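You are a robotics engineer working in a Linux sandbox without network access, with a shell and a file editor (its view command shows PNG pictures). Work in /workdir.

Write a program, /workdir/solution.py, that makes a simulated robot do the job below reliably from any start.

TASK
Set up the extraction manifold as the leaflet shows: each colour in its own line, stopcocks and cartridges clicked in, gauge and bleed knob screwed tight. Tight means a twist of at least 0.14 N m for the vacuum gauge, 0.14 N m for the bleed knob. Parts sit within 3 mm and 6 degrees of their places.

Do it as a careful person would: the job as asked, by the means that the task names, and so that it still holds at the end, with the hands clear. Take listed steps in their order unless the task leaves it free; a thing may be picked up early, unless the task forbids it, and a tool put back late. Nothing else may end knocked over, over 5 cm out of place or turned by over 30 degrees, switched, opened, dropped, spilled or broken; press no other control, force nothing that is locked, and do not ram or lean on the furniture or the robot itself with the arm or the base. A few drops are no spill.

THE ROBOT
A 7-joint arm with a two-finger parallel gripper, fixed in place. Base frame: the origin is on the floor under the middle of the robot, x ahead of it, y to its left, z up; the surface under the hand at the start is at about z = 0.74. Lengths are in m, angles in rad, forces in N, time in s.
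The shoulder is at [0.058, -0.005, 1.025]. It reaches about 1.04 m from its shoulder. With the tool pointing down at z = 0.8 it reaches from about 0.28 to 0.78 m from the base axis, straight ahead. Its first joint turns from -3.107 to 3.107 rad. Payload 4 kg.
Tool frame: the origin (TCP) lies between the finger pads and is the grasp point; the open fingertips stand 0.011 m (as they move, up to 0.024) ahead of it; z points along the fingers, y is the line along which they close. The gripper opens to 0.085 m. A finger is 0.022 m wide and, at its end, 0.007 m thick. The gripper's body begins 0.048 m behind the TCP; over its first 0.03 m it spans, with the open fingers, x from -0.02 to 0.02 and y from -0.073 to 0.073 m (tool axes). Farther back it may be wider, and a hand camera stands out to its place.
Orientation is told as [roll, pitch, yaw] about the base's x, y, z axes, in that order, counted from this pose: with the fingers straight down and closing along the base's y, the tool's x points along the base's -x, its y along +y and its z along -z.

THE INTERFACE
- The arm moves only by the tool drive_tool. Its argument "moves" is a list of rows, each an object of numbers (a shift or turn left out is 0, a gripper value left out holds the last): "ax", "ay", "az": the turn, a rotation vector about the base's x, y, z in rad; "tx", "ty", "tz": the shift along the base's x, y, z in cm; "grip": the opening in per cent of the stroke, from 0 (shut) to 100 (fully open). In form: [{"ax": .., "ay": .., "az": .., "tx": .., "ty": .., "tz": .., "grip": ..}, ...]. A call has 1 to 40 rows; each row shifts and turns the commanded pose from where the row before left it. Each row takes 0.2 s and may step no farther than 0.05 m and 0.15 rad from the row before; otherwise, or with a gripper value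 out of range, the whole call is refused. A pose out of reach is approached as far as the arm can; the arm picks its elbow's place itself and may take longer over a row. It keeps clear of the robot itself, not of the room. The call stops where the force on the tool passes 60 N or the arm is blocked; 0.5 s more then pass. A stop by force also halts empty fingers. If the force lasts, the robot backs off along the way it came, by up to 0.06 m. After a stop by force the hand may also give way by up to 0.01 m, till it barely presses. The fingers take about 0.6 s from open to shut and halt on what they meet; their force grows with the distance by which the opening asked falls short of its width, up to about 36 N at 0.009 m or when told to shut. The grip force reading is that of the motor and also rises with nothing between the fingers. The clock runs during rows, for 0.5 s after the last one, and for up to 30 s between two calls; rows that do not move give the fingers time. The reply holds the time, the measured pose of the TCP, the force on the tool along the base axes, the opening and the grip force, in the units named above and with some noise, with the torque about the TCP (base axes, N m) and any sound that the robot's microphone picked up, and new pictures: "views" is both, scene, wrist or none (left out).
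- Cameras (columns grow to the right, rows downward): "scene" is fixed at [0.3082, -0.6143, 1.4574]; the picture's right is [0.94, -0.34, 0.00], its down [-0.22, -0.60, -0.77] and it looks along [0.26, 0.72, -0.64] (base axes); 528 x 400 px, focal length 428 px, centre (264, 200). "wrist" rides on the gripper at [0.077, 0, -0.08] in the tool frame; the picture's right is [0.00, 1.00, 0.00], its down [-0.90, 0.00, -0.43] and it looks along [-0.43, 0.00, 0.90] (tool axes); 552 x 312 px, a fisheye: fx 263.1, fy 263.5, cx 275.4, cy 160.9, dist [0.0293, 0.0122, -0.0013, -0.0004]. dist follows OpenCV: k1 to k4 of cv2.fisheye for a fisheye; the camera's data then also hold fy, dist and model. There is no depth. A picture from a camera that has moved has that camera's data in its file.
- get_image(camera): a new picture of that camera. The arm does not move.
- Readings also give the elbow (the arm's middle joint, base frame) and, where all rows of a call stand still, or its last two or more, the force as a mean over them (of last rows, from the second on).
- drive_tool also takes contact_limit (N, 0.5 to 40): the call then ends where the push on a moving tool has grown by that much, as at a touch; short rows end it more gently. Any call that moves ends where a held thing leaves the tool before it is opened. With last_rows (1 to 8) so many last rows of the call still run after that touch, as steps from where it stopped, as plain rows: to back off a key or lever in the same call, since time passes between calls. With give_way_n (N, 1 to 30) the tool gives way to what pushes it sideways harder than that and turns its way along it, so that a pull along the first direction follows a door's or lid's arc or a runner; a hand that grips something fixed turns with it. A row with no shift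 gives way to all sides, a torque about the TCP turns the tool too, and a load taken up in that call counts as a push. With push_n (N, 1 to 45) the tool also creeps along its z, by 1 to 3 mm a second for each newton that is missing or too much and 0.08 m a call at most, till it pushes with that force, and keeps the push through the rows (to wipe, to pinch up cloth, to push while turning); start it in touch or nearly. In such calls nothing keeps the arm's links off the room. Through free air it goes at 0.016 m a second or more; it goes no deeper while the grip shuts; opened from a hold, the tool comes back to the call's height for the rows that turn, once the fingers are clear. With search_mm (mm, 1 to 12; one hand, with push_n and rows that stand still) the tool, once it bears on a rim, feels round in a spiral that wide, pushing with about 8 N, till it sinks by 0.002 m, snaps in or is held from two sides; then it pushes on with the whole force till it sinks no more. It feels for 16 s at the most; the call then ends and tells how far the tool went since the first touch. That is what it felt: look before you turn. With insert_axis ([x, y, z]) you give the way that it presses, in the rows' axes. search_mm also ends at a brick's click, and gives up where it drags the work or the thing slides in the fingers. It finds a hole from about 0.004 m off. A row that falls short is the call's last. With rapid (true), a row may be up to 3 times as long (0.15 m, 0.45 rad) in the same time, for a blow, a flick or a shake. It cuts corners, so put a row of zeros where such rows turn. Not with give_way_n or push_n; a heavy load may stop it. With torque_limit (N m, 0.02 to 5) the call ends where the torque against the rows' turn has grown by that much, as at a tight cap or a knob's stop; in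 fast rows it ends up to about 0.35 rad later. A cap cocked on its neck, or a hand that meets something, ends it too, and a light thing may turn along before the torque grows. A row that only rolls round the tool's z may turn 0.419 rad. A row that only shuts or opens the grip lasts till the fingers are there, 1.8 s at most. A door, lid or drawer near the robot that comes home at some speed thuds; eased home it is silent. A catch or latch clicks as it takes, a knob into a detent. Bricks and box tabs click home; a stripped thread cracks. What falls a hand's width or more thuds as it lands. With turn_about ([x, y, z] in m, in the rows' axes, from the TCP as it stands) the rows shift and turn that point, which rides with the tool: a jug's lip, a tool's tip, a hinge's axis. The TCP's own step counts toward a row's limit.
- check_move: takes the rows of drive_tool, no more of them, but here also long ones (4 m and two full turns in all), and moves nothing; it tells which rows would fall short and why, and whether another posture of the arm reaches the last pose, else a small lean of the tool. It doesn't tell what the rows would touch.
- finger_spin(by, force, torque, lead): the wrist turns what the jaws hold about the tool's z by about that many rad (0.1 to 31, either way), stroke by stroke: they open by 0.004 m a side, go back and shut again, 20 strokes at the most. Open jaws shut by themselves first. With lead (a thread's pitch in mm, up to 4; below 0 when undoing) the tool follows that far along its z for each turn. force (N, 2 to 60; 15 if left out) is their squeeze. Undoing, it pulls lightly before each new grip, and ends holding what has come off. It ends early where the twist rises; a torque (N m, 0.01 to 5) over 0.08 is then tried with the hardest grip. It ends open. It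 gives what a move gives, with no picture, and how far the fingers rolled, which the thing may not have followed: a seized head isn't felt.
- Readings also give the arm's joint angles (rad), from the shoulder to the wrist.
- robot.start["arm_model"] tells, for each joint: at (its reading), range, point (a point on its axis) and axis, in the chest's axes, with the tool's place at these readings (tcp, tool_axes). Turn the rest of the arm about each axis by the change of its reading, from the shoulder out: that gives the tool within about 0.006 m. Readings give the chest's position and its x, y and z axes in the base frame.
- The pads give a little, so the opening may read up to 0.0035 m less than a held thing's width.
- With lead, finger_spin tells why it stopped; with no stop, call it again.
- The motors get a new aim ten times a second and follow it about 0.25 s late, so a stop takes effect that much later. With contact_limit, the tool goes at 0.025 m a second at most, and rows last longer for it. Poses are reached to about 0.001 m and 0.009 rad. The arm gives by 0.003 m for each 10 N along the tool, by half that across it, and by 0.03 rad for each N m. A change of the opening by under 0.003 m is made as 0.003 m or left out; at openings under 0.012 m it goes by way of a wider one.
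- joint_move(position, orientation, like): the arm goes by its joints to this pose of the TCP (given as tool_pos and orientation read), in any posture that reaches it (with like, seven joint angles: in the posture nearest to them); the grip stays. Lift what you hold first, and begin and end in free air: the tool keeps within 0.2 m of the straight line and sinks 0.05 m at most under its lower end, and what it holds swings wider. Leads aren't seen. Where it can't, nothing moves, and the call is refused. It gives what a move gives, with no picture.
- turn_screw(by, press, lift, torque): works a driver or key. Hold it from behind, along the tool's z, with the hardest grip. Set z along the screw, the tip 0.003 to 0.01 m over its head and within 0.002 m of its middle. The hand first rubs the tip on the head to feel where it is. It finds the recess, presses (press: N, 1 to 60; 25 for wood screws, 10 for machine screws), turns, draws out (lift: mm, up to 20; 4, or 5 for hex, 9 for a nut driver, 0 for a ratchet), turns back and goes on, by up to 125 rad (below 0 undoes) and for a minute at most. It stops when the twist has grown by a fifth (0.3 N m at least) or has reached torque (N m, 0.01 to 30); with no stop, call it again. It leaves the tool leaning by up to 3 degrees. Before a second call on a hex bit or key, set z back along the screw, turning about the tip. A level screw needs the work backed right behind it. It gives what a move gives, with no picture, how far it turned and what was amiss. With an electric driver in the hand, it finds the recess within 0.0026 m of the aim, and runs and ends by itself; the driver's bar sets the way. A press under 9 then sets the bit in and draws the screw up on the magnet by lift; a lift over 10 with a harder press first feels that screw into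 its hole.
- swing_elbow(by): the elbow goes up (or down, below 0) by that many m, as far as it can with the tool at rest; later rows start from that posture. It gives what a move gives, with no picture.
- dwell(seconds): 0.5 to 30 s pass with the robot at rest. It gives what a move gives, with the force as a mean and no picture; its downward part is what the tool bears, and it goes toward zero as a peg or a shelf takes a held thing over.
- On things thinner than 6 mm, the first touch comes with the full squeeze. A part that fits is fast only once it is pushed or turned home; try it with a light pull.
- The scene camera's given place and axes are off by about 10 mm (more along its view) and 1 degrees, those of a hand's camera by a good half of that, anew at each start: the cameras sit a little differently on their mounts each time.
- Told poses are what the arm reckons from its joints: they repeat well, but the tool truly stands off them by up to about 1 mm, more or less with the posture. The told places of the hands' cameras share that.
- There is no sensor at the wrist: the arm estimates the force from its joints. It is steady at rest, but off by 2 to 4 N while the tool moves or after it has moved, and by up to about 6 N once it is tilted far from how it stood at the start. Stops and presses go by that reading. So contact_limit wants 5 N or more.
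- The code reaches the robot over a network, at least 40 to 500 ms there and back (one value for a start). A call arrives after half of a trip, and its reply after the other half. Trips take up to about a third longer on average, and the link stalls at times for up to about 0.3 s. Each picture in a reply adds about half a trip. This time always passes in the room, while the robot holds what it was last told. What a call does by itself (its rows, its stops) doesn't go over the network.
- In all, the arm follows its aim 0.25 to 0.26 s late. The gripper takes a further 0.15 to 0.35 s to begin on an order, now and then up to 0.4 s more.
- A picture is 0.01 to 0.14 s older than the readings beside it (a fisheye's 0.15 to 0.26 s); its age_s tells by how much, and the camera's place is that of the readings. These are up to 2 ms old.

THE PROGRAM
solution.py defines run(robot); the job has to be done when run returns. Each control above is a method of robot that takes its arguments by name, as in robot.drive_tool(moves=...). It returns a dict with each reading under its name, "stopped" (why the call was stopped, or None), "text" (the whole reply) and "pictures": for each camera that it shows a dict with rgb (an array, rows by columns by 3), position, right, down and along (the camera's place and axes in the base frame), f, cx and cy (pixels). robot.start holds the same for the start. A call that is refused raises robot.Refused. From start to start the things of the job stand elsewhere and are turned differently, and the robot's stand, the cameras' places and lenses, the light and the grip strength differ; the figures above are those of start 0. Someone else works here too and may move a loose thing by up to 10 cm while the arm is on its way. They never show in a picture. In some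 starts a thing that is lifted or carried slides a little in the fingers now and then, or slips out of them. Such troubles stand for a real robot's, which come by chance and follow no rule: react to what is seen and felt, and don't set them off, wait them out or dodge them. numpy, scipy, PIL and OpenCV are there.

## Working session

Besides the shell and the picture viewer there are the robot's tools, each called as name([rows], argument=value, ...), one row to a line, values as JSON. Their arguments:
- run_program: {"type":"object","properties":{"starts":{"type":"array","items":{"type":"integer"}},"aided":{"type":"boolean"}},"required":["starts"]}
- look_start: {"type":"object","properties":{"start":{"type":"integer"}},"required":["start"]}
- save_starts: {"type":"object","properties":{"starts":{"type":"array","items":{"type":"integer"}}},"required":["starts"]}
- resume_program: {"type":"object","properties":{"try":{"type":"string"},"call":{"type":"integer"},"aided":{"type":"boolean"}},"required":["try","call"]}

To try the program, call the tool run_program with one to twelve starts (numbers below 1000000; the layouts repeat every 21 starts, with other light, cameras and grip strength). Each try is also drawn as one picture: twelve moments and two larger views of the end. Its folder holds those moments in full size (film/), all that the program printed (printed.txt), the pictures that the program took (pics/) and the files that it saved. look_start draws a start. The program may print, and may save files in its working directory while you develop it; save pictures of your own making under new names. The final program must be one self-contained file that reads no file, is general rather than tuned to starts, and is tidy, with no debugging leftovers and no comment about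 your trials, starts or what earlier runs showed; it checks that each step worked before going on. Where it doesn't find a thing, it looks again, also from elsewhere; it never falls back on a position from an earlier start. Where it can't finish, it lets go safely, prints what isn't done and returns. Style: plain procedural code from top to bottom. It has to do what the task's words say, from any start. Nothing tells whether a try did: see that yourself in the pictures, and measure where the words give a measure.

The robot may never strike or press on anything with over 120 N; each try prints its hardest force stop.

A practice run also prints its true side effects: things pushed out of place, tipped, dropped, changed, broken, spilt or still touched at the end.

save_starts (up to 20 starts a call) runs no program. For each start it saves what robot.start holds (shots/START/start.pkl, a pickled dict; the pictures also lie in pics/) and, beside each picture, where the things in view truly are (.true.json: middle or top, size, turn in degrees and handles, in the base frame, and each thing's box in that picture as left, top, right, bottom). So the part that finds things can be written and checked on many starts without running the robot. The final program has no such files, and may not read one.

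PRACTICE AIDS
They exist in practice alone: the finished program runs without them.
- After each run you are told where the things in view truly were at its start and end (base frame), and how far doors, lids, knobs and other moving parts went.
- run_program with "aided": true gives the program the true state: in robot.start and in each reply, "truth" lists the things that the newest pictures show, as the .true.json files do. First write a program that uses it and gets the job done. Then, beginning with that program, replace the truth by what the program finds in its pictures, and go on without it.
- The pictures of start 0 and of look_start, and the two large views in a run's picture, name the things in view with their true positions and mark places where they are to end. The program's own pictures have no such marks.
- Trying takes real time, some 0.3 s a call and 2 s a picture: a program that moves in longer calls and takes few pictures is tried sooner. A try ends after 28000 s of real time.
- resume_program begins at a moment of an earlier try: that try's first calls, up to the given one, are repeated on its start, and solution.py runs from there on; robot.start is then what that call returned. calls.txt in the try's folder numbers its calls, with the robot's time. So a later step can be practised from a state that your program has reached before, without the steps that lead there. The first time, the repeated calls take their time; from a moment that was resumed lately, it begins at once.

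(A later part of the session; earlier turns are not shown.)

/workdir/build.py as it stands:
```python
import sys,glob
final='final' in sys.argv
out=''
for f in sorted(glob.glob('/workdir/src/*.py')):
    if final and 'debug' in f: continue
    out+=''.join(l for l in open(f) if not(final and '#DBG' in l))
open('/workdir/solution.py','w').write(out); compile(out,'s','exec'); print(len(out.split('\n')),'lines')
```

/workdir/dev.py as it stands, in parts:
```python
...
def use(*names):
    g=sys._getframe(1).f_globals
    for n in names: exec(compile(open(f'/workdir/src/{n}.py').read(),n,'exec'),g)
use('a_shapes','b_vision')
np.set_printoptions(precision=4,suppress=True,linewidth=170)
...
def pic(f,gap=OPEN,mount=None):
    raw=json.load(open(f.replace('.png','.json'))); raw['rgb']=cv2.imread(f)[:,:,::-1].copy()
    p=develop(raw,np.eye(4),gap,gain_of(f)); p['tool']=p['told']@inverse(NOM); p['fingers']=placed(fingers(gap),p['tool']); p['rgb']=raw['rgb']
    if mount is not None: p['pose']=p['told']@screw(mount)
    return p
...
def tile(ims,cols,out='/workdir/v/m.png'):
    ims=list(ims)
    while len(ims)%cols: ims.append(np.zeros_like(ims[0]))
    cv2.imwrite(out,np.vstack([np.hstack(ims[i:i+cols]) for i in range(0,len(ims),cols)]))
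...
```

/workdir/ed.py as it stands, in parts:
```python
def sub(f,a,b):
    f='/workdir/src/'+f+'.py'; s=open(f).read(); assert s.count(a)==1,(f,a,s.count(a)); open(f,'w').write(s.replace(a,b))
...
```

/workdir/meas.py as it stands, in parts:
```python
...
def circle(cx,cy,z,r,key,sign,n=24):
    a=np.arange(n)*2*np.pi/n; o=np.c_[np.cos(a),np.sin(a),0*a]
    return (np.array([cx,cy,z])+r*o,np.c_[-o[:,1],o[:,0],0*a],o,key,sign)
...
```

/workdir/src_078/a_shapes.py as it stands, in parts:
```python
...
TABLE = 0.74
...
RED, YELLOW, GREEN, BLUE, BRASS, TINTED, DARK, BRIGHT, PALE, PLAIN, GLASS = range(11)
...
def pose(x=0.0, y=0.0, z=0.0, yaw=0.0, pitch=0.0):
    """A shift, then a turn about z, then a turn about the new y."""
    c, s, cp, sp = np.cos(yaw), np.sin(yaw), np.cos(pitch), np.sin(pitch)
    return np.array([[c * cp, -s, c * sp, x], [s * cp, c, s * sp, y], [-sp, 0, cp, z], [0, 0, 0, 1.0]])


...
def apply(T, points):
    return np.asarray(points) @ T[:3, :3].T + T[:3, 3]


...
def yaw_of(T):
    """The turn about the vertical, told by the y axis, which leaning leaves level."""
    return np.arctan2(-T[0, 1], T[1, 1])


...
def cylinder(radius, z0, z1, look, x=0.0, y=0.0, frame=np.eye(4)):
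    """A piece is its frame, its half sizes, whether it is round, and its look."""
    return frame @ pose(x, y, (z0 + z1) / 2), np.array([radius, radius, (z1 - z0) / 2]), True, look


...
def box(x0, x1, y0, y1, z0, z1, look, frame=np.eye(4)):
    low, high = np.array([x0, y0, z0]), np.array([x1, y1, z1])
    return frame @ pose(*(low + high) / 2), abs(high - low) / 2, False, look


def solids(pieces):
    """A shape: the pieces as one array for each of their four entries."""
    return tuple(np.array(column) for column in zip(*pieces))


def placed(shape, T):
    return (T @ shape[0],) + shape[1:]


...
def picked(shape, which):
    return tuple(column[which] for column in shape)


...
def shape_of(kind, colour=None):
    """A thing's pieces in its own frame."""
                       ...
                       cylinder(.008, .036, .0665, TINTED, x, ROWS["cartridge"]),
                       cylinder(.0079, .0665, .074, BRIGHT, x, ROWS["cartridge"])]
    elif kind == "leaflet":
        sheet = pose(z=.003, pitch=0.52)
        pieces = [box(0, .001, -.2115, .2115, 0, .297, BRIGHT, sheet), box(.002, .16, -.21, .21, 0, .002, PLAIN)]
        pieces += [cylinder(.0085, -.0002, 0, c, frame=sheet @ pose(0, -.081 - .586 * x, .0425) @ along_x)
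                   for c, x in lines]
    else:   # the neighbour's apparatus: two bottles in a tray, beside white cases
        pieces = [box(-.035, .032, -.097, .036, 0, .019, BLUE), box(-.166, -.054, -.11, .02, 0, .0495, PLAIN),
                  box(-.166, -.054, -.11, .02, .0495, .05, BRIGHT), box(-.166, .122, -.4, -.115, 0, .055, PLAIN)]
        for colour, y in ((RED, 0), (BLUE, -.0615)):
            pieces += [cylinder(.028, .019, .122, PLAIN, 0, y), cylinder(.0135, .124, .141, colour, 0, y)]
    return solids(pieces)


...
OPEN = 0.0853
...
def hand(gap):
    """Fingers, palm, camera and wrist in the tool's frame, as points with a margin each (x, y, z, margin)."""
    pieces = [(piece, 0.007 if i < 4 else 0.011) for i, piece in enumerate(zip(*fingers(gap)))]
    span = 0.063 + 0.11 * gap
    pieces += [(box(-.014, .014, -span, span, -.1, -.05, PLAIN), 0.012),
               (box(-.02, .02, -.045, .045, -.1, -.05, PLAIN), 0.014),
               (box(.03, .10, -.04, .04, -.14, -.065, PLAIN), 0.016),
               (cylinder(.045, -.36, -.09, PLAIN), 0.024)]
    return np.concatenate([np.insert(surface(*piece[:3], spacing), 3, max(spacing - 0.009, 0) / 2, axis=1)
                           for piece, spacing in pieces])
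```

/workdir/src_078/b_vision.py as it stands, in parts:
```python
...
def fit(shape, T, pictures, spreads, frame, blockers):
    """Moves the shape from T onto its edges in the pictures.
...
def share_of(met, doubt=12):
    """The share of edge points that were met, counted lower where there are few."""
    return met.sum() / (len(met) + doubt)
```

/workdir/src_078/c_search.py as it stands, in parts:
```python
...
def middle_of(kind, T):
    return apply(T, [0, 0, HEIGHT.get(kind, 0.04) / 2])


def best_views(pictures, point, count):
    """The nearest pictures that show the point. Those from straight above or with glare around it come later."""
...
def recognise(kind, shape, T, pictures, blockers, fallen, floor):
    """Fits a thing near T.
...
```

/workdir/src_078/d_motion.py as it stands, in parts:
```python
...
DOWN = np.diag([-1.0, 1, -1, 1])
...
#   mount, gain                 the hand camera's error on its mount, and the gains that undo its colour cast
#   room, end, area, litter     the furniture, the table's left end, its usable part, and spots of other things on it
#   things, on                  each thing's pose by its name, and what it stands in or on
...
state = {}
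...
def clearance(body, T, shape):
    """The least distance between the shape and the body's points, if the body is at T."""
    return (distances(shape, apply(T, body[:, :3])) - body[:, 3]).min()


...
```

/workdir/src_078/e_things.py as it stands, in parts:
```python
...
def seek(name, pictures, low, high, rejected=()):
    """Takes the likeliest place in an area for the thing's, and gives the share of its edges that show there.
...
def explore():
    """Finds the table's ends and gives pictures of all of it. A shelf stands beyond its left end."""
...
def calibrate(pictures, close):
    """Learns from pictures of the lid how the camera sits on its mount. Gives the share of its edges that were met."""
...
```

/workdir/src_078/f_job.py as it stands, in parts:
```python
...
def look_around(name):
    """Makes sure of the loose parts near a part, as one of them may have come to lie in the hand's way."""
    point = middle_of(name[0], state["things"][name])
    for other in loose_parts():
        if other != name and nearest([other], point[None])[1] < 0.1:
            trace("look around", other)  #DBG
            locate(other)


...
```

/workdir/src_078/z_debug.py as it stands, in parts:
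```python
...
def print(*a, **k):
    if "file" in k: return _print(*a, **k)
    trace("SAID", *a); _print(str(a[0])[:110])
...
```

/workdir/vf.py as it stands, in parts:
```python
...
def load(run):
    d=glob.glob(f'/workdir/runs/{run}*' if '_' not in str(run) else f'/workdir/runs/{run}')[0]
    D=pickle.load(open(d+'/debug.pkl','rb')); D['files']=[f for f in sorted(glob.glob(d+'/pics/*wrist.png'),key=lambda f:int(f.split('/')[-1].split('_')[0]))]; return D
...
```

View /workdir/v/m.png

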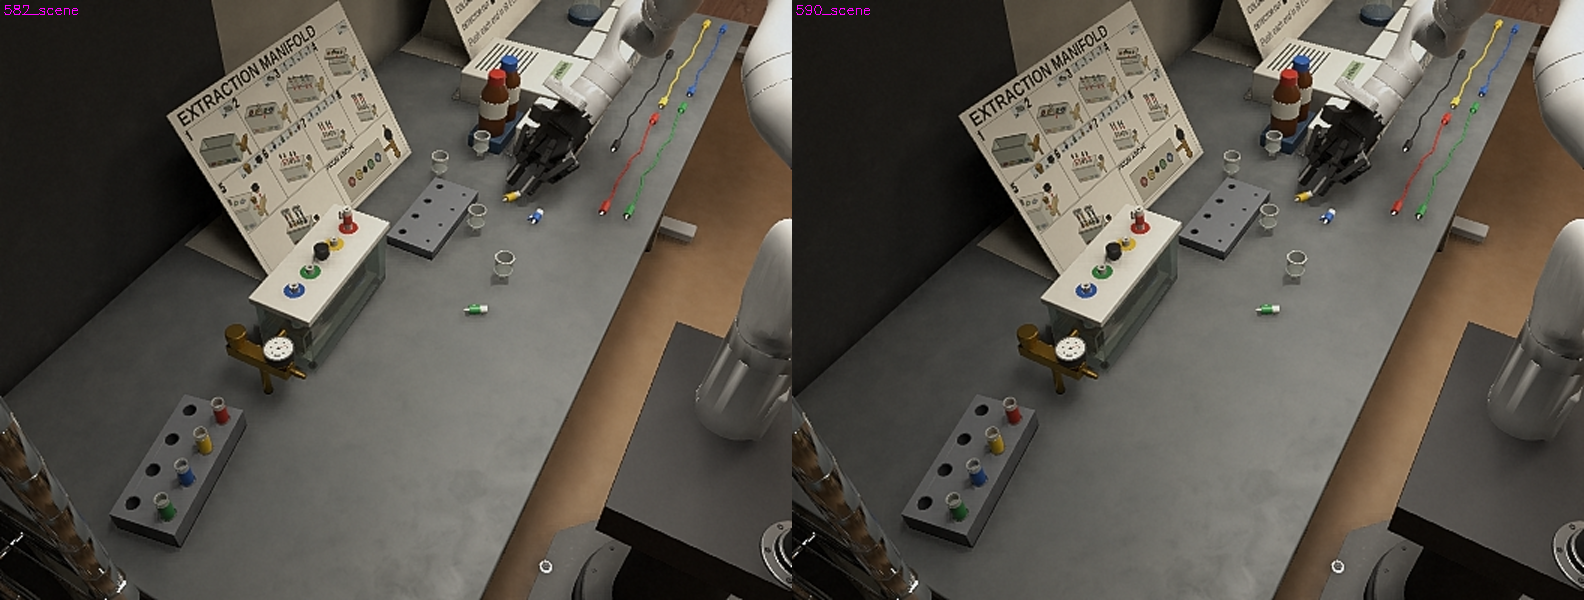

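```bash
cd /workdir && cat > t73.py <<'E'
from dev import *
use('c_search','d_motion')
from scipy.spatial.transform import Rotation as R
rows=[]
for f in sorted(glob.glob('shots/*/start.pkl')):
    s=pickle.load(open(f,'rb')); c=s['pictures']['scene']
    T=pose(*s['tool_pos']); T[:3,:3]=R.from_euler('xyz',s['orientation']).as_matrix(); T=T@DOWN
    e=apply(inverse(T),c['position']); 
    P=apply(T,[[0,0,0],[0,0,-.2]])-np.array(c['position']); z=P@c['along']; u=c['cx']+c['f']*(P@c['right'])/z; v=c['cy']+c['f']*(P@c['down'])/z
    if (v>5).all() and (u>40).all() and (u<490).all(): rows.append((abs(e[0])/np.linalg.norm(e)+np.linalg.norm(e),f,e,s,T))
rows.sort(key=lambda r:r[0]); ims=[]
for _,f,e,s,T in rows[:4]:
    print(f,e); c=s['pictures']['scene']
    def pr(p):
        P=p-np.array(c['position']); z=P@c['along']; return np.c_[c['cx']+c['f']*(P@c['right'])/z,c['cy']+c['f']*(P@c['down'])/z]
    m=pr(apply(T,[[0,0,-.09]]))[0]; h=75; k=400/(2*h); M=np.array([[k,0,200-k*m[0]],[0,k,200-k*m[1]]])
    im=cv2.warpAffine((255*(np.asarray(c['rgb'])[:,:,::-1]/255.)**.55).astype(np.uint8),M,(400,400),flags=cv2.INTER_CUBIC); ims.append(im.copy())
    for u in pr(apply(T,hand(.085)[:,:3]))@M[:,:2].T+M[:,2]: cv2.circle(im,tuple(u.round().astype(int).tolist()),0,(255,0,255),-1)
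    ims.append(im)
tile(ims,4)
E
python3 t73.py
```

```text
shots/2089/start.pkl [ 0.1105 -0.7811 -0.4119]
shots/0/start.pkl [ 0.1341 -0.7545 -0.4165]
shots/2000/start.pkl [ 0.2164 -0.5447 -0.5714]
shots/2067/start.pkl [ 0.1468 -0.6717 -0.6375]
```

View /workdir/v/m.png

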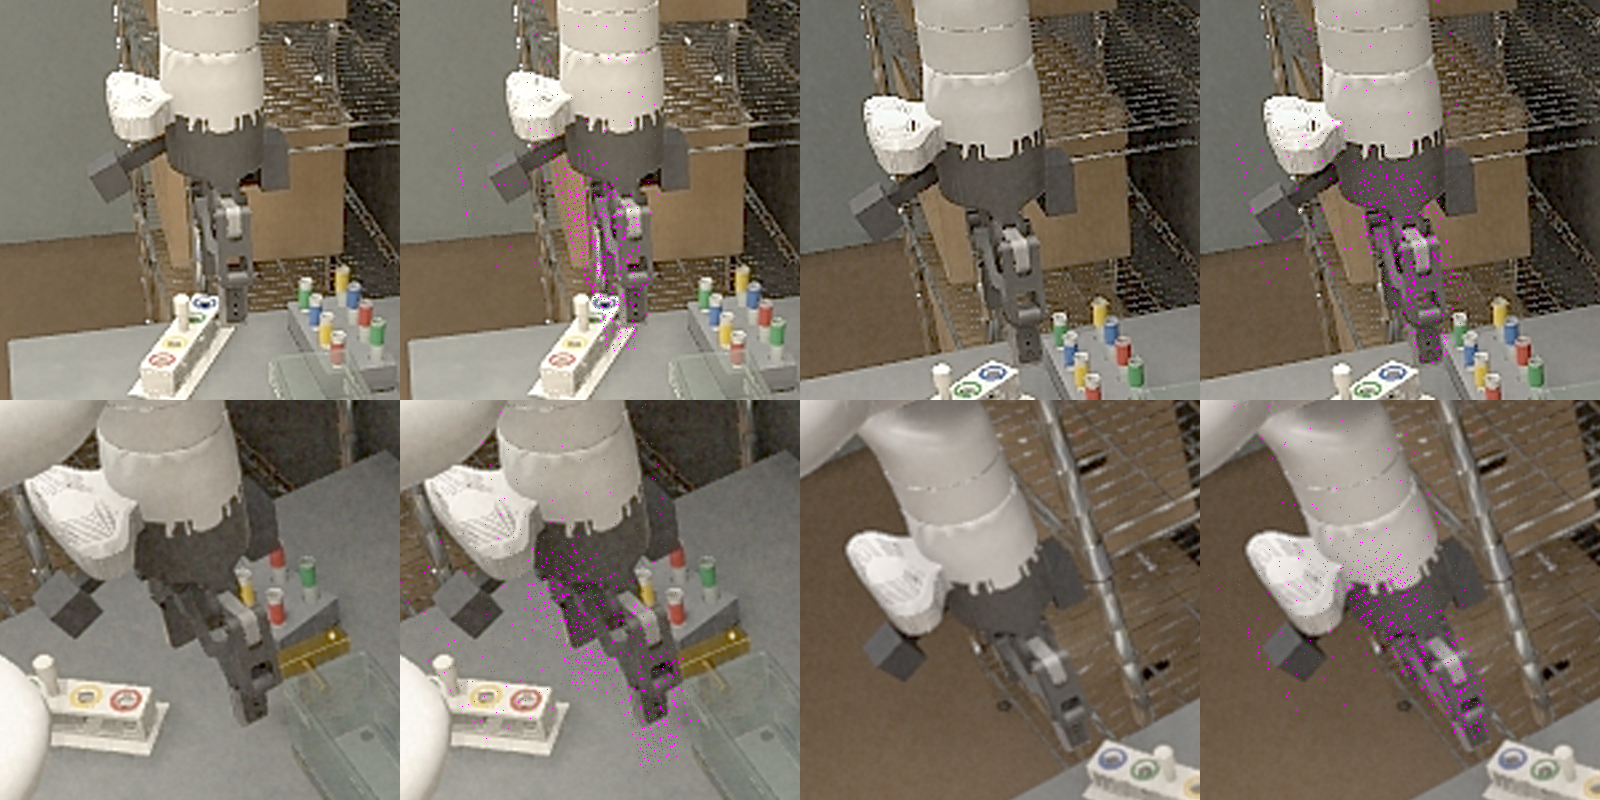

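```bash
cd /workdir && cat > t74.py <<'E'
from dev import *
use('c_search','d_motion')
from scipy.spatial.transform import Rotation as R
rows=[]
for f in sorted(glob.glob('shots/*/start.pkl')):
    s=pickle.load(open(f,'rb')); c=s['pictures']['scene']
    T=pose(*s['tool_pos']); T[:3,:3]=R.from_euler('xyz',s['orientation']).as_matrix(); T=T@DOWN
    e=apply(inverse(T),c['position']); 
    P=apply(T,[[0,0,0],[0,0,-.2]])-np.array(c['position']); z=P@c['along']; u=c['cx']+c['f']*(P@c['right'])/z; v=c['cy']+c['f']*(P@c['down'])/z
    if (v>5).all() and (u>40).all() and (u<490).all(): rows.append((np.degrees(np.arctan2(e[1],-e[0])),f,e))
for r in sorted(rows,key=lambda r:r[0]): print(round(r[0]),r[1].split('/')[1],r[2].round(2),end=' | ')
E
python3 t74.py
```

```text
-153 2045 [ 0.49 -0.25 -0.35] | -147 2046 [ 0.51 -0.33 -0.35] | -143 2022 [ 0.58 -0.44 -1.26] | -143 2093 [ 0.43 -0.32 -0.36] | -137 2065 [ 0.53 -0.5  -0.39] | -133 5 [ 0.62 -0.66 -0.56] | -131 2113 [ 0.54 -0.63 -0.69] | -131 2072 [ 0.43 -0.5  -0.39] | -129 2005 [ 0.55 -0.67 -0.54] | -129 2035 [ 0.91 -1.12 -0.64] | -128 2077 [ 0.64 -0.82 -1.17] | -126 2063 [ 0.4  -0.54 -0.5 ] | -126 2009 [ 0.54 -0.74 -0.72] | -125 2012 [ 0.71 -1.01 -0.61] | -122 2097 [ 0.33 -0.53 -0.57] | -121 2071 [ 0.51 -0.86 -0.75] | -118 17 [ 0.31 -0.58 -0.77] | -117 2104 [ 0.27 -0.53 -0.44] | -116 2101 [ 0.59 -1.18 -0.52] | -115 2103 [ 0.35 -0.74 -0.52] | -115 2024 [ 0.35 -0.76 -0.88] | -115 2010 [ 0.6  -1.31 -0.72] | -112 2061 [ 0.46 -1.11 -0.64] | -112 2108 [ 0.56 -1.38 -0.95] | -112 2055 [ 0.34 -0.85 -0.63] | -112 2000 [ 0.22 -0.54 -0.57] | -111 2051 [ 0.43 -1.15 -1.2 ] | -111 2105 [ 0.27 -0.72 -0.62] | -109 2083 [ 0.39 -1.12 -0.55] | -109 2096 [ 0.29 -0.84 -0.8 ] | -108 2059 [ 0.34 -1.05 -0.76] | -108 10 [ 0.45 -1.42 -0.92] | -107 2037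 [ 0.35 -1.12 -0.61] | -107 2064 [ 0.23 -0.75 -0.53] | -106 2117 [ 0.28 -0.97 -0.81] | -106 2018 [ 0.3  -1.03 -0.68] | -106 2025 [ 0.32 -1.1  -0.54] | -106 2034 [ 0.32 -1.13 -0.81] | -105 4 [ 0.31 -1.15 -0.52] | -105 2002 [ 0.33 -1.26 -0.57] | -105 2056 [ 0.27 -1.03 -0.55] | -105 2044 [ 0.18 -0.67 -0.67] | -105 2068 [ 0.25 -0.97 -0.65] | -103 2110 [ 0.17 -0.73 -0.63] | -103 2079 [ 0.18 -0.79 -0.83] | -102 2067 [ 0.15 -0.67 -0.64] | -100 0 [ 0.13 -0.75 -0.42] | -98 2089 [ 0.11 -0.78 -0.41] | 104 2066 [ 0.17  0.7  -0.59] | 111 2106 [ 0.25  0.67 -0.58] | 112 2098 [ 0.35  0.86 -0.75] | 114 2 [ 0.42  0.94 -0.84] | 117 2004 [ 0.49  0.97 -0.94] | 118 8 [ 0.38  0.72 -0.63] | 118 16 [ 0.49  0.92 -0.74] | 122 2100 [ 0.61  0.97 -1.06] | 127 2038 [ 0.47  0.63 -0.57] | 140 2023 [ 0.8   0.66 -0.83] | 
```

```bash
cd /workdir && cat > solution.py <<'E'
import numpy as np, pickle
def run(robot):
    out=[]
    for pos,ori in (([0.44,-0.27,1.08],[0,0,-1.83]),([0.44,-0.27,1.08],[0,0,-0.6]),([0.44,-0.27,1.08],[0,0,2.88]),
                    ([0.44,-0.27,1.08],[0,-0.6,-1.83]),([0.44,-0.27,1.1],[0.6,0,2.88]),([0.44,-0.27,1.1],[-0.6,0,2.88]),([0.44,-0.27,1.08],[0,0.6,1.31])):
        try: robot.joint_move(position=pos,orientation=ori)
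        except robot.Refused as e: print("refused",ori); continue
        r=robot.drive_tool(moves=[{}],views="scene")
        out.append({k:r[k] for k in ("tool_pos","orientation","pictures")})
    pickle.dump(out,open("hand.pkl","wb"))
E
```

```text
(no output)
```

run_program(starts=[0])

```text
start 0: the program ran to its end; ended at 37 s after 14 calls; force stops 0; side effects: none; picture: runs/081_start0/film.png
truly, at the start (base frame, m): glass vacuum chamber middle [0.71, 0.253, 0.794], turned -5.0 degrees; tube carrier middle [0.412, 0.443, 0.783], turned 34.0 degrees; chamber lid middle [0.4, 0.221, 0.76], turned -104.0 degrees; collection tube middle [0.609, 0.431, 0.784], turned -91.0 degrees; sample cup middle [0.482, -0.249, 0.764], turned -78.0 degrees; collection tube middle [0.611, 0.523, 0.784], turned -91.0 degrees; sample cup middle [0.357, -0.059, 0.764], turned -176.0 degrees; collection tube middle [0.608, 0.385, 0.784], turned -91.0 degrees; sample cup middle [0.507, 0.013, 0.764], turned 62.0 degrees; collection tube middle [0.61, 0.477, 0.784], turned -91.0 degrees; sample cup middle [0.597, -0.285, 0.764], turned 108.0 degrees; stopcock middle [0.662, -0.04, 0.746], turned -13.0 degrees; sorbent cartridge middle [0.56, 0.386, 0.779], turned -91.0 degrees; stopcock middle [0.599, 0.015, 0.746], turned 122.0 degrees; sorbent cartridge middle [0.561, 0.432, 0.779], turned -91.0 degrees; stopcock middle [0.615, -0.225, 0.746], turned -94.0 degrees
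truly, at the end (base frame, m): glass vacuum chamber middle [0.71, 0.253, 0.794], turned -5.0 degrees; tube carrier middle [0.412, 0.443, 0.783], turned 34.0 degrees; chamber lid middle [0.4, 0.221, 0.76], turned -104.0 degrees; sample cup middle [0.482, -0.249, 0.764], turned -78.0 degrees; sample cup middle [0.357, -0.059, 0.764], turned -176.0 degrees; sample cup middle [0.507, 0.013, 0.764], turned 62.0 degrees; sample cup middle [0.597, -0.285, 0.764], turned 108.0 degrees; stopcock middle [0.662, -0.04, 0.746], turned -13.0 degrees; sorbent cartridge middle [0.56, 0.386, 0.779], turned -91.0 degrees; stopcock middle [0.599, 0.015, 0.746], turned 122.0 degrees; sorbent cartridge middle [0.561, 0.432, 0.779], turned -91.0 degrees; stopcock middle [0.615, -0.225, 0.746], turned -94.0 degrees; sorbent cartridge middle [0.563, 0.524, 0.779], turned -91.0 degrees; stopcock middle [0.465, -0.187, 0.746], turned -85.0 degrees; sorbent cartridge middle [0.562, 0.478, 0.779], turned -91.0 degrees; vacuum gauge middle [0.41, 0.026, 0.754], turned 79.0 degrees
```

```bash
cd /workdir && cp solution_final_078.py solution.py; cat > t75.py <<'E'
from dev import *
use('c_search','d_motion')
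from scipy.spatial.transform import Rotation as R
D=pickle.load(open('runs/081_start0/hand.pkl','rb')); ims=[]
B=[float(a) for a in sys.argv[1:7]]
def wire(x0,x1,y0,y1,z0,z1):
    c=np.array(list(itertools.product((x0,x1),(y0,y1),(z0,z1))))
    return [(c[i],c[j]) for i in range(8) for j in range(i) if bin(i^j).count('1')==1]
for s in D:
    c=s['pictures']['scene']
    T=pose(*s['tool_pos']); T[:3,:3]=R.from_euler('xyz',s['orientation']).as_matrix(); T=T@DOWN
    print(apply(inverse(T),c['position']))
    def pr(p):
        P=p-np.array(c['position']); z=P@c['along']; return np.c_[c['cx']+c['f']*(P@c['right'])/z,c['cy']+c['f']*(P@c['down'])/z]
    m=pr(apply(T,[[0,0,-.07]]))[0]; h=125; k=400/(2*h); M=np.array([[k,0,200-k*m[0]],[0,k,200-k*m[1]]])
    im=cv2.warpAffine((255*(np.asarray(c['rgb'])[:,:,::-1]/255.)**.55).astype(np.uint8),M,(400,400),flags=cv2.INTER_CUBIC)
    for col,w in (((255,0,255),wire(*B)),((0,255,0),wire(-.011,.011,.0426,.05,-.0265,.011)),((0,255,0),wire(-.011,.011,-.0426,-.05,-.0265,.011))):
        for a,b in w:
            u=(pr(apply(T,[a,b]))@M[:,:2].T+M[:,2]).round().astype(int); cv2.line(im,tuple(u[0].tolist()),tuple(u[1].tolist()),col,1,cv2.LINE_AA)
    ims.append(im)
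tile(ims,4)
E
python3 t75.py -.06 -.04 -.02 .02 -.13 -.085
```

```text
[-0.3657 -0.0394 -0.3776]
[-0.0862 -0.3593 -0.3765]
[-0.0384  0.3673 -0.3764]
[-0.5159 -0.0391 -0.1035]
[-0.04    0.504  -0.0868]
[-0.0371  0.1024 -0.5019]
[ 0.5155  0.0359 -0.1048]
```

View /workdir/v/m.png

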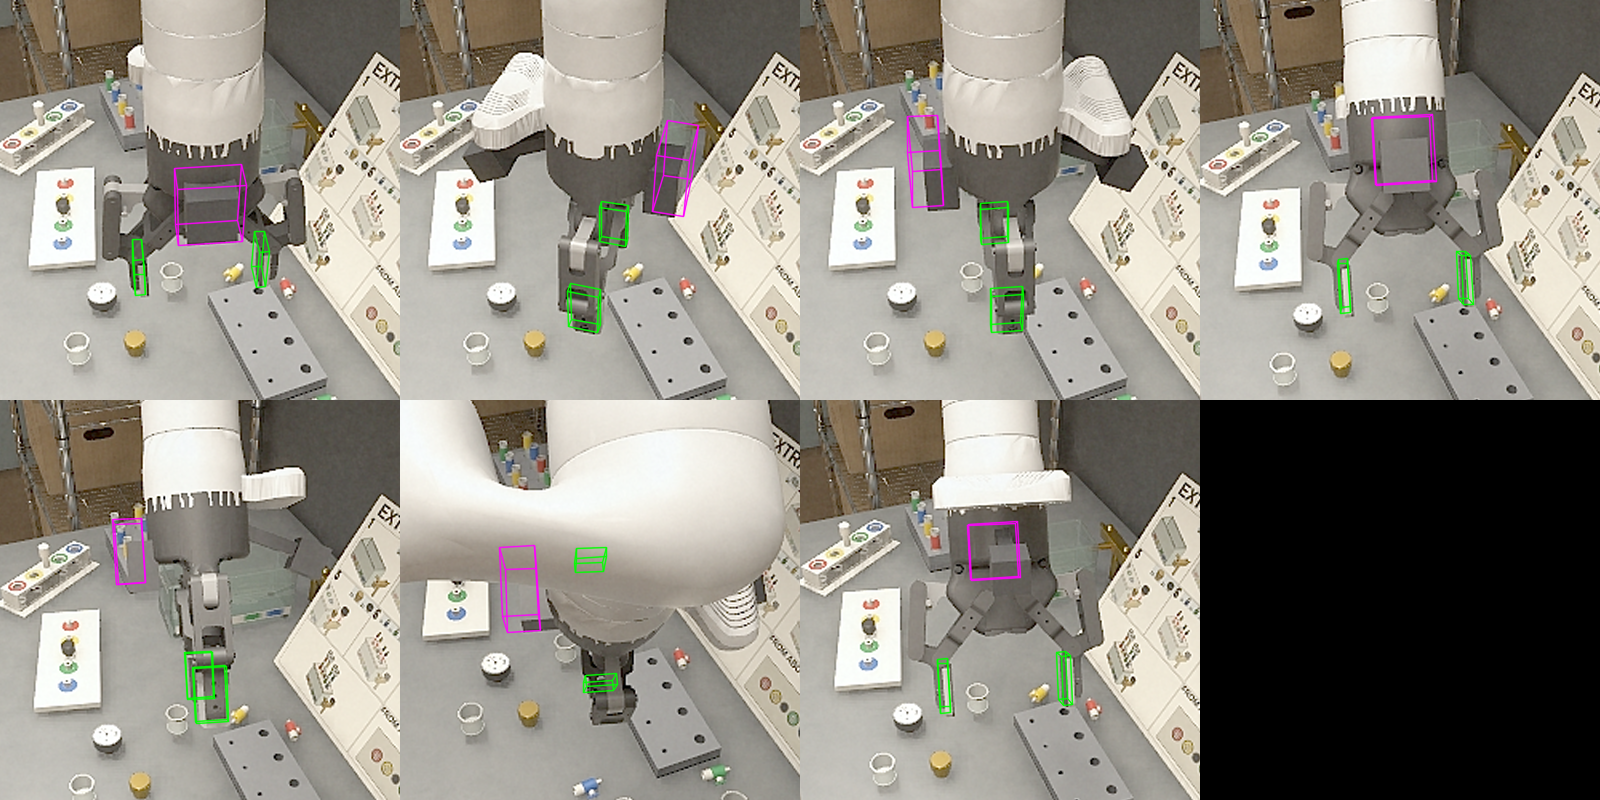

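```bash
cd /workdir && cat > t76.py <<'E'
from dev import *
use('c_search','d_motion')
from scipy.spatial.transform import Rotation as R
D=pickle.load(open('runs/081_start0/hand.pkl','rb')); ims=[]
B=[float(a) for a in sys.argv[1:7]]
def wire(x0,x1,y0,y1,z0,z1):
    c=np.array(list(itertools.product((x0,x1),(y0,y1),(z0,z1))))
    return [(c[i],c[j]) for i in range(8) for j in range(i) if bin(i^j).count('1')==1]
for s,mid in ((D[0],-.03),(D[1],-.03),(D[2],-.03),(D[3],-.03),(D[4],-.03),(D[4],.05),(D[6],.05),(D[2],.05)):
    c=s['pictures']['scene']
    T=pose(*s['tool_pos']); T[:3,:3]=R.from_euler('xyz',s['orientation']).as_matrix(); T=T@DOWN
    def pr(p):
        P=p-np.array(c['position']); z=P@c['along']; return np.c_[c['cx']+c['f']*(P@c['right'])/z,c['cy']+c['f']*(P@c['down'])/z]
    m=pr(apply(T,[[mid,0,-.11]]))[0]; h=60; k=400/(2*h); M=np.array([[k,0,200-k*m[0]],[0,k,200-k*m[1]]])
    im=cv2.warpAffine((255*(np.asarray(c['rgb'])[:,:,::-1]/255.)**.5).astype(np.uint8),M,(400,400),flags=cv2.INTER_CUBIC)
    for col,w in (((255,0,255),wire(*B) if mid<0 else wire(.03,.10,-.04,.04,-.14,-.065)),((0,255,0),wire(.04,.085,-.045,.045,-.165,-.14) if mid>0 else [])):
        for a,b in w:
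            u=(pr(apply(T,[a,b]))@M[:,:2].T+M[:,2]).round().astype(int); cv2.line(im,tuple(u[0].tolist()),tuple(u[1].tolist()),col,1,cv2.LINE_AA)
    ims.append(im)
tile(ims,4)
E
python3 t76.py -.056 -.038 -.016 .016 -.115 -.08
```

```text
(no output)
```

View /workdir/v/m.png

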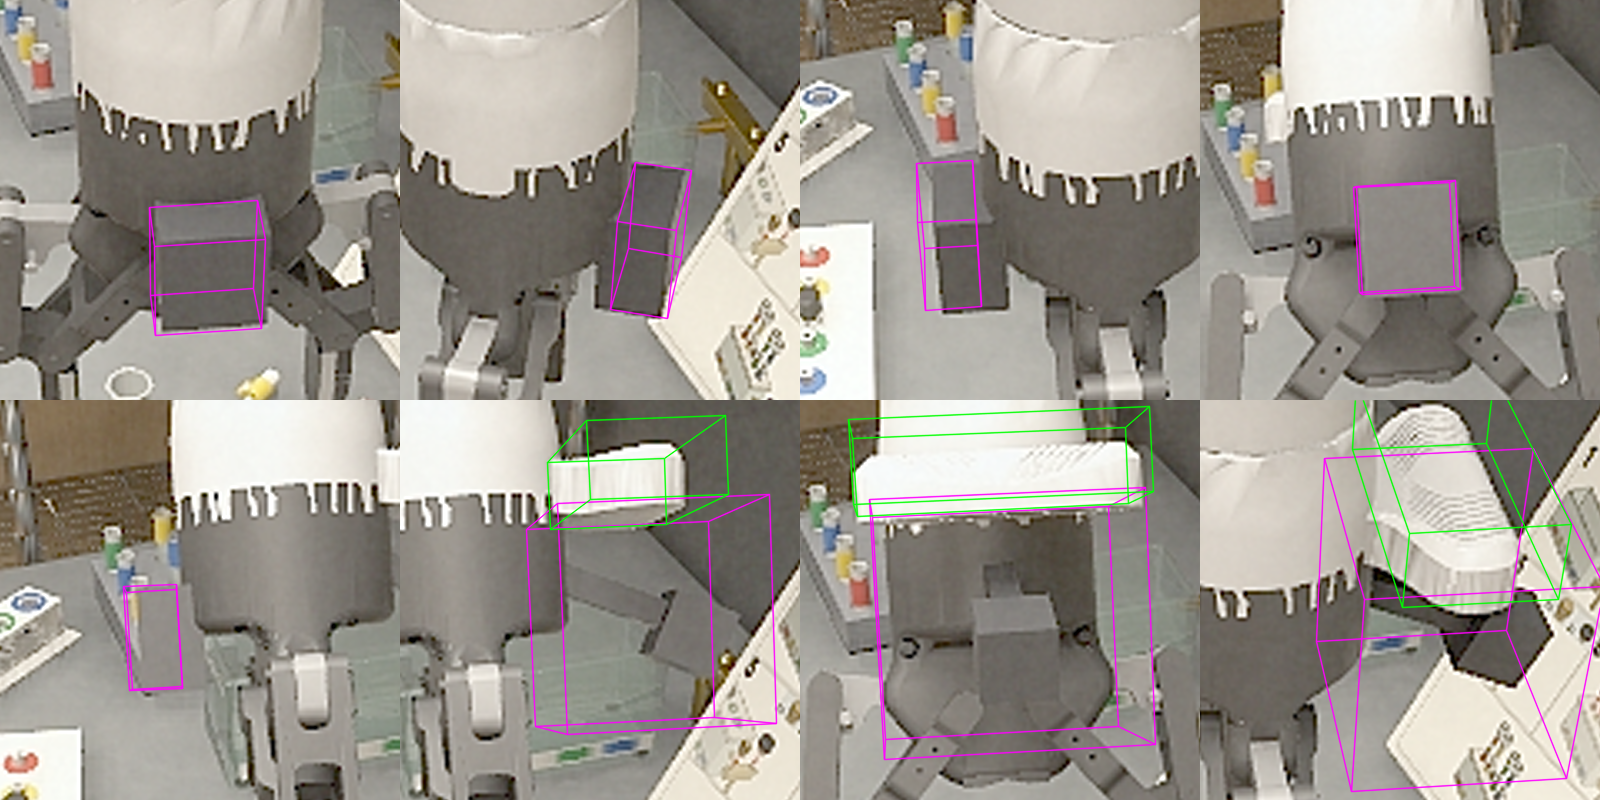

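```bash
cd /workdir && cat > t77.py <<'E'
# heights of the apparatus' cases, over several runs
from dev import *
use('c_search','d_motion','e_things','f_job')
def trace(*a): pass
trace_fit=trace_picture=trace_route=trace
def travel(g): pass
def photograph():
    p=pic(next(it)); p['pose']=p['told']@state['mount']; state['tool']=p['tool']; taken.append(p); return p
OLD=shape_of('apparatus')
pieces=[box(-.035,.032,-.097,.036,0,.019,BLUE),box(-.166,-.054,-.104,.026,0,.064,PLAIN),box(-.166,-.054,-.104,.026,.064,.0645,BRIGHT),box(-.166,.122,-.4,-.115,0,.066,PLAIN)]
for colour,y in ((RED,0),(BLUE,-.0615)): pieces+=[cylinder(.028,.019,.122,PLAIN,0,y),cylinder(.0135,.124,.141,colour,0,y)]
NEW=solids(pieces)
out={}
for d in sys.argv[1:]:
    files=sorted(glob.glob(d+'/pics/*wrist.png'),key=lambda f:int(f.split('/')[-1].split('_')[0]))[1:]
    it=iter(files); taken=[]
    state.update(things={}, on={}, fallen=set(), missed=collections.Counter(), held=None, mount=np.eye(4), gain=None, room=[box(0.2, 1.2, -1, 1, 0.6, TABLE - 0.008, PLAIN)],gap=OPEN,tool=np.eye(4))
    pictures=explore(); seek(('lid',),pictures,*state['area']); calibrate(pictures,[])
    close=[photograph() for _ in range(2)]; calibrate(pictures,close); seek(('lid',),pictures,*state['area']); close+=[photograph() for _ in range(5)]; calibrate(pictures,close)
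    s=seek(('apparatus',),pictures,*state['area']); A=state['things']['apparatus',]
    ps=best_views(pictures,apply(A,[-.1,-.05,.06]),4)
    line='%s A %s %.1f share %.2f'%(d[-4:],A[:2,3],np.degrees(yaw_of(A)),s)
    T,sh=recognise('apparatus',NEW,A,pictures,[],False,TABLE); line+=' new %s %.2f'%((T-A)[:2,3]*1000,sh)
    T2,met=fit(picked(NEW,[1,2]),T,ps,(.005,.005,.01,0,0,0),T,[placed(picked(NEW,[4,5,6,7]),T)]); line+=' case %s %.2f'%((T2-T)[:3,3]*1000,share_of(met))
    big=solids([box(-.166,.122,-.24,-.115,0,.0655,PLAIN),box(-.166,.122,-.24,-.115,.0655,.066,BRIGHT)])
    T2,met=fit(big,T,ps,(.005,.005,.01,0,0,0),T,[placed(picked(NEW,[1,4,5,6,7]),T)]); line+=' big %s %.2f'%((T2-T)[:3,3]*1000,share_of(met))
    print(line,flush=True)
E
(OMP_NUM_THREADS=1 python3 t77.py runs/079_start701[2-5] > t_a.txt 2>&1 & OMP_NUM_THREADS=1 python3 t77.py runs/079_start701[6-9] > t_b.txt 2>&1; wait); cat t_a.txt t_b.txt; sed -n 1,249p src/c_search.py | grep -n "apparatus"
```

```text
7012 A [ 0.6012 -0.5273] -1.2 share 0.39 new [-0.9113  0.2746] 0.53 case [-0.745   1.8153  0.8436] 0.49 big [-0.1278 12.0129 -1.438 ] 0.65
7013 A [ 0.6022 -0.4268] -0.3 share 0.48 new [-1.5914 -0.1335] 0.53 case [ 0.3324 -0.1404 -2.9039] 0.46 big [ 0.3432  9.3979 -6.303 ] 0.74
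7014 A [ 0.6002 -0.3753] -0.5 share 0.46 new [-1.0833 -0.4533] 0.47 case [ 0.2703  1.3763 -0.3995] 0.47 big [ 0.2354 11.0742 -2.3131] 0.76
7015 A [ 0.6001 -0.4252] -0.0 share 0.47 new [-0.4436 -1.1036] 0.44 case [1.0139 2.0257 0.467 ] 0.50 big [ 1.3761 10.7159 -2.1959] 0.68
7016 A [ 0.649  -0.4757] -0.1 share 0.44 new [ 1.2305 -0.0122] 0.44 case [-0.1025  2.4942 -0.4559] 0.34 big [-0.2792 10.3673 -3.2585] 0.75
7017 A [ 0.6497 -0.4285] -0.3 share 0.35 new [0.0049 1.6178] 0.49 case [-0.3544  2.1229  0.8609] 0.35 big [ 0.9094 12.0001 -1.4602] 0.67
7018 A [ 0.6495 -0.4268] -0.2 share 0.32 new [1.8396 0.656 ] 0.45 case [-0.5616  1.474  -0.7451] 0.23 big [ 0.1739 10.841  -3.2773] 0.73
7019 A [ 0.6001 -0.4761] -0.2 share 0.50 new [-0.3949 -0.5175] 0.49 case [ 1.0924  1.7719 -0.0043] 0.45 big [ 1.5685 10.9073 -2.4899] 0.71
126:    return [(pose(z=floor), np.linspace(-0.1, 0.1, 7) if kind in ("leaflet", "apparatus") else turns(120))]
```

```bash
cd /workdir && cat ed.py && python3 - <<'E'
from ed import *
sub('a_shapes','''        pieces = [box(-.035, .032, -.097, .036, 0, .019, BLUE), box(-.166, -.054, -.11, .02, 0, .0495, PLAIN),
                  box(-.166, -.054, -.11, .02, .0495, .05, BRIGHT), box(-.166, .122, -.4, -.115, 0, .055, PLAIN)]
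''','''        pieces = [box(-.035, .032, -.097, .036, 0, .019, BLUE), box(-.166, -.054, -.101, .028, 0, .064, PLAIN),
                  box(-.166, -.054, -.101, .028, .064, .0645, BRIGHT), box(-.166, .122, -.4, -.104, 0, .0645, PLAIN)]
''')
sub('a_shapes','''    """Fingers, palm, camera and wrist in the tool's frame, as points with a margin each (x, y, z, margin)."""
''','''    """Fingers, palm, camera, the block opposite it, and wrist in the tool's frame, as points (x, y, z, margin)."""
''')
sub('a_shapes','''               (box(.03, .10, -.04, .04, -.14, -.065, PLAIN), 0.016),
''','''               (box(.03, .10, -.04, .04, -.16, -.065, PLAIN), 0.016),
               (box(-.055, -.033, -.017, .017, -.116, -.079, PLAIN), 0.013),
''')
sub('f_job','''    """Makes sure of the loose parts near a part, as one of them may have come to lie in the hand's way."""
    point = middle_of(name[0], state["things"][name])
''','''    """After a vain try at a part: keeps its spot from further use, and makes sure of the loose parts near it."""
    point = middle_of(name[0], state["things"][name])
    state["litter"] = np.r_[state["litter"], [point[:2]]]
''')
sub('d_motion','''its usable part, and spots of other things on it''','''its usable part, and spots to put nothing on''')
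E
cat > t78.py <<'E'
from dev import *
use('c_search','d_motion')
from scipy.spatial.transform import Rotation as R
S=pickle.load(open('v/rp.pkl','rb'))
T=pose(0.4836,-0.3,0.7773); T[:3,:3]=R.from_euler('xyz',[0.004,0.778,-2.068]).as_matrix(); T=T@DOWN
print(clearance(hand(.032),T,placed(shape_of('apparatus'),pose(-.0004,-.0011)@S['things']['apparatus',])), len(hand(.032)))
E
python3 t78.py; (OMP_NUM_THREADS=1 python3 tight.py real 0 11 > t_a.txt 2>&1 & OMP_NUM_THREADS=1 python3 tight.py real 11 21 > t_b.txt 2>&1; wait); cat t_a.txt t_b.txt
```

```text
def sub(f,a,b):
    f='/workdir/src/'+f+'.py'; s=open(f).read(); assert s.count(a)==1,(f,a,s.count(a)); open(f,'w').write(s.replace(a,b))
def cut(f,a,b,new):
    """replace from the text a up to (not including) the text b"""
    f='/workdir/src/'+f+'.py'; s=open(f).read(); i=s.index(a); j=s.index(b,i+1) if b else len(s); open(f,'w').write(s[:i]+new+s[j:])
-0.0021957342845224364 1422
0 ok 21s [] {'slide': 1, 'make room': 1}
1 ok 31s ['stop>cup^ 2.1'] {'slide': 1, 'make room': 2}
2 ok 13s [] {'make room': 1}
3 ok 13s ['stop>cup^ 2.0'] {'slide': 1}
4 ok 15s [] {}
5 ok 26s ['stop>cup^ 3.5'] {'make room': 1}
6 ok 25s [] {'make way': 1, 'slide': 1, 'make room': 1}
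7 ok 34s [] {'slide': 1}
8 ok 21s [] {'slide': 1}
9 ok 19s [] {}
10 ok 66s [] {'make way': 1, 'WAY OUT': 1, 'slide': 1, 'make room': 1}
11 ok 48s ['stop>cup^ 4.6'] {'make way': 1, 'slide': 1, 'make room': 1}
12 ok 21s [] {'make room': 2}
13 ok 45s [] {'slide': 1, 'make room': 3}
14 ok 132s [] {'make way': 2, 'slide': 1, 'make room': 1}
15 ok 20s [] {'make room': 1}
16 ok 11s [] {}
17 ok 73s [] {'slide': 1}
18 ok 12s ['stop>cup^ 5.7'] {'slide': 1}
19 ok 14s [] {'make room': 1}
20 ok 21s [] {'make way': 1, 'slide': 1, 'make room': 1}
```

```bash
cd /workdir; cut -c1-60 dry_a.txt dry_b.txt dry_c.txt dry_d.txt | grep -c ok; grep -h FAIL dry_?.txt | cut -c1-150; wc -l dry_?.txt; (OMP_NUM_THREADS=1 timeout 520 python3 dry.py 0 40 > t_a.txt 2>&1 & OMP_NUM_THREADS=1 timeout 520 python3 dry.py 40 80 > t_b.txt 2>&1; wait); cat t_a.txt t_b.txt | cut -c1-130
```

```text
355
20 FAIL chamber: there is no room to take hold of it 11s {"TROUBLE ('chamber',)": 12}
93 FAIL chamber: it doesn't come within reach 2s {}
113 FAIL chamber: there is no room to take hold of it 21s {'slide': 1, "TROUBLE ('chamber',)": 11}
1008 FAIL chamber: there is no room to put it aside 78s {'make way': 12, "TROUBLE ('chamber',)": 12}
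1045 FAIL chamber: it doesn't come within reach 2s {}
  120 dry_a.txt
  120 dry_b.txt
   60 dry_c.txt
   60 dry_d.txt
  360 total
0 ok 16s {'make room': 1}
1 ok 33s {'slide': 1, 'make room': 2}
2 ok 26s {'slide': 1, 'make room': 1}
3 ok 55s {'slide': 1, 'make room': 2}
4 ok 15s {'WAY OUT': 2}
5 ok 13s {'slide': 1}
6 ok 17s {'make room': 1}
7 ok 25s {'make room': 3, 'WAY OUT': 1}
8 ok 21s {'make room': 2, 'WAY OUT': 1}
9 ok 20s {'make room': 2}
10 ok 9s {}
11 ok 15s {}
12 ok 23s {'slide': 1, 'make room': 1}
13 ok 16s {'slide': 1}
14 ok 22s {'make room': 2}
15 ok 19s {'slide': 1, 'make room': 1}
16 ok 17s {'slide': 1, 'make room': 1}
17 ok 17s {}
18 ok 14s {'slide': 1}
19 ok 76s {'make way': 1, 'slide': 1, 'make room': 1, 'WAY OUT': 1}
20 FAIL chamber: there is no room to take hold of it 13s {"TROUBLE ('chamber',)": 12}
21 ok 18s {'make room': 1}
40 ok 16s {}
41 ok 13s {'make room': 1}
42 ok 18s {'slide': 1}
43 ok 18s {'slide': 1}
44 ok 17s {'WAY OUT': 1}
45 ok 14s {'make room': 1, 'WAY OUT': 1}
46 ok 38s {'slide': 1, 'make room': 1}
47 ok 19s {'make room': 1}
48 ok 18s {'slide': 1, 'make room': 1}
49 ok 12s {'slide': 1, 'WAY OUT': 1}
50 ok 17s {'make room': 1}
51 ok 21s {'slide': 1, 'make room': 1}
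52 ok 17s {'slide': 1, 'make room': 1}
53 ok 18s {'make room': 2}
54 ok 11s {'slide': 1, 'WAY OUT': 1}
55 ok 10s {}
56 ok 233s {'make way': 1, 'slide': 1, 'make room': 1}
```

```bash
cd /workdir && python3 build.py final && cp solution.py solution_final_082.py && rm -rf src_082 && cp -r src src_082 && grep -c DBG solution.py; grep -n "trace" solution.py; awk 'length>120' solution.py | wc -l; diff solution.py solution_final_078.py; md5sum solution.py; python3 -c "print([ (s,s%21) for s in range(8000,8022)])"
```

```text
1939 lines
0
580:        unlike = all(np.trace(other[:3, :3].T @ T[:3, :3]) < 2.5 or abs(other[2, 3] - T[2, 3]) > 0.005
0
196,197c196,197
<         pieces = [box(-.035, .032, -.097, .036, 0, .019, BLUE), box(-.166, -.054, -.101, .028, 0, .064, PLAIN),
<                   box(-.166, -.054, -.101, .028, .064, .0645, BRIGHT), box(-.166, .122, -.4, -.104, 0, .0645, PLAIN)]
---
>         pieces = [box(-.035, .032, -.097, .036, 0, .019, BLUE), box(-.166, -.054, -.11, .02, 0, .0495, PLAIN),
>                   box(-.166, -.054, -.11, .02, .0495, .05, BRIGHT), box(-.166, .122, -.4, -.115, 0, .055, PLAIN)]
320c320
<     """Fingers, palm, camera, the block opposite it, and wrist in the tool's frame, as points (x, y, z, margin)."""
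---
>     """Fingers, palm, camera and wrist in the tool's frame, as points with a margin each (x, y, z, margin)."""
325,326c325
<                (box(.03, .10, -.04, .04, -.16, -.065, PLAIN), 0.016),
<                (box(-.055, -.033, -.017, .017, -.116, -.079, PLAIN), 0.013),
---
>                (box(.03, .10, -.04, .04, -.14, -.065, PLAIN), 0.016),
748c747
< #   room, end, area, litter     the furniture, the table's left end, its usable part, and spots to put nothing on
---
> #   room, end, area, litter     the furniture, the table's left end, its usable part, and spots of other things on it
1503c1502
<     """After a vain try at a part: keeps its spot from further use, and makes sure of the loose parts near it."""
---
>     """Makes sure of the loose parts near a part, as one of them may have come to lie in the hand's way."""
1505d1503
<     state["litter"] = np.r_[state["litter"], [point[:2]]]
0cbf7b3d92af0523a61ecc5a0f6ce33d  solution.py
[(8000, 20), (8001, 0), (8002, 1), (8003, 2), (8004, 3), (8005, 4), (8006, 5), (8007, 6), (8008, 7), (8009, 8), (8010, 9), (8011, 10), (8012, 11), (8013, 12), (8014, 13), (8015, 14), (8016, 15), (8017, 16), (8018, 17), (8019, 18), (8020, 19), (8021, 20)]
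```

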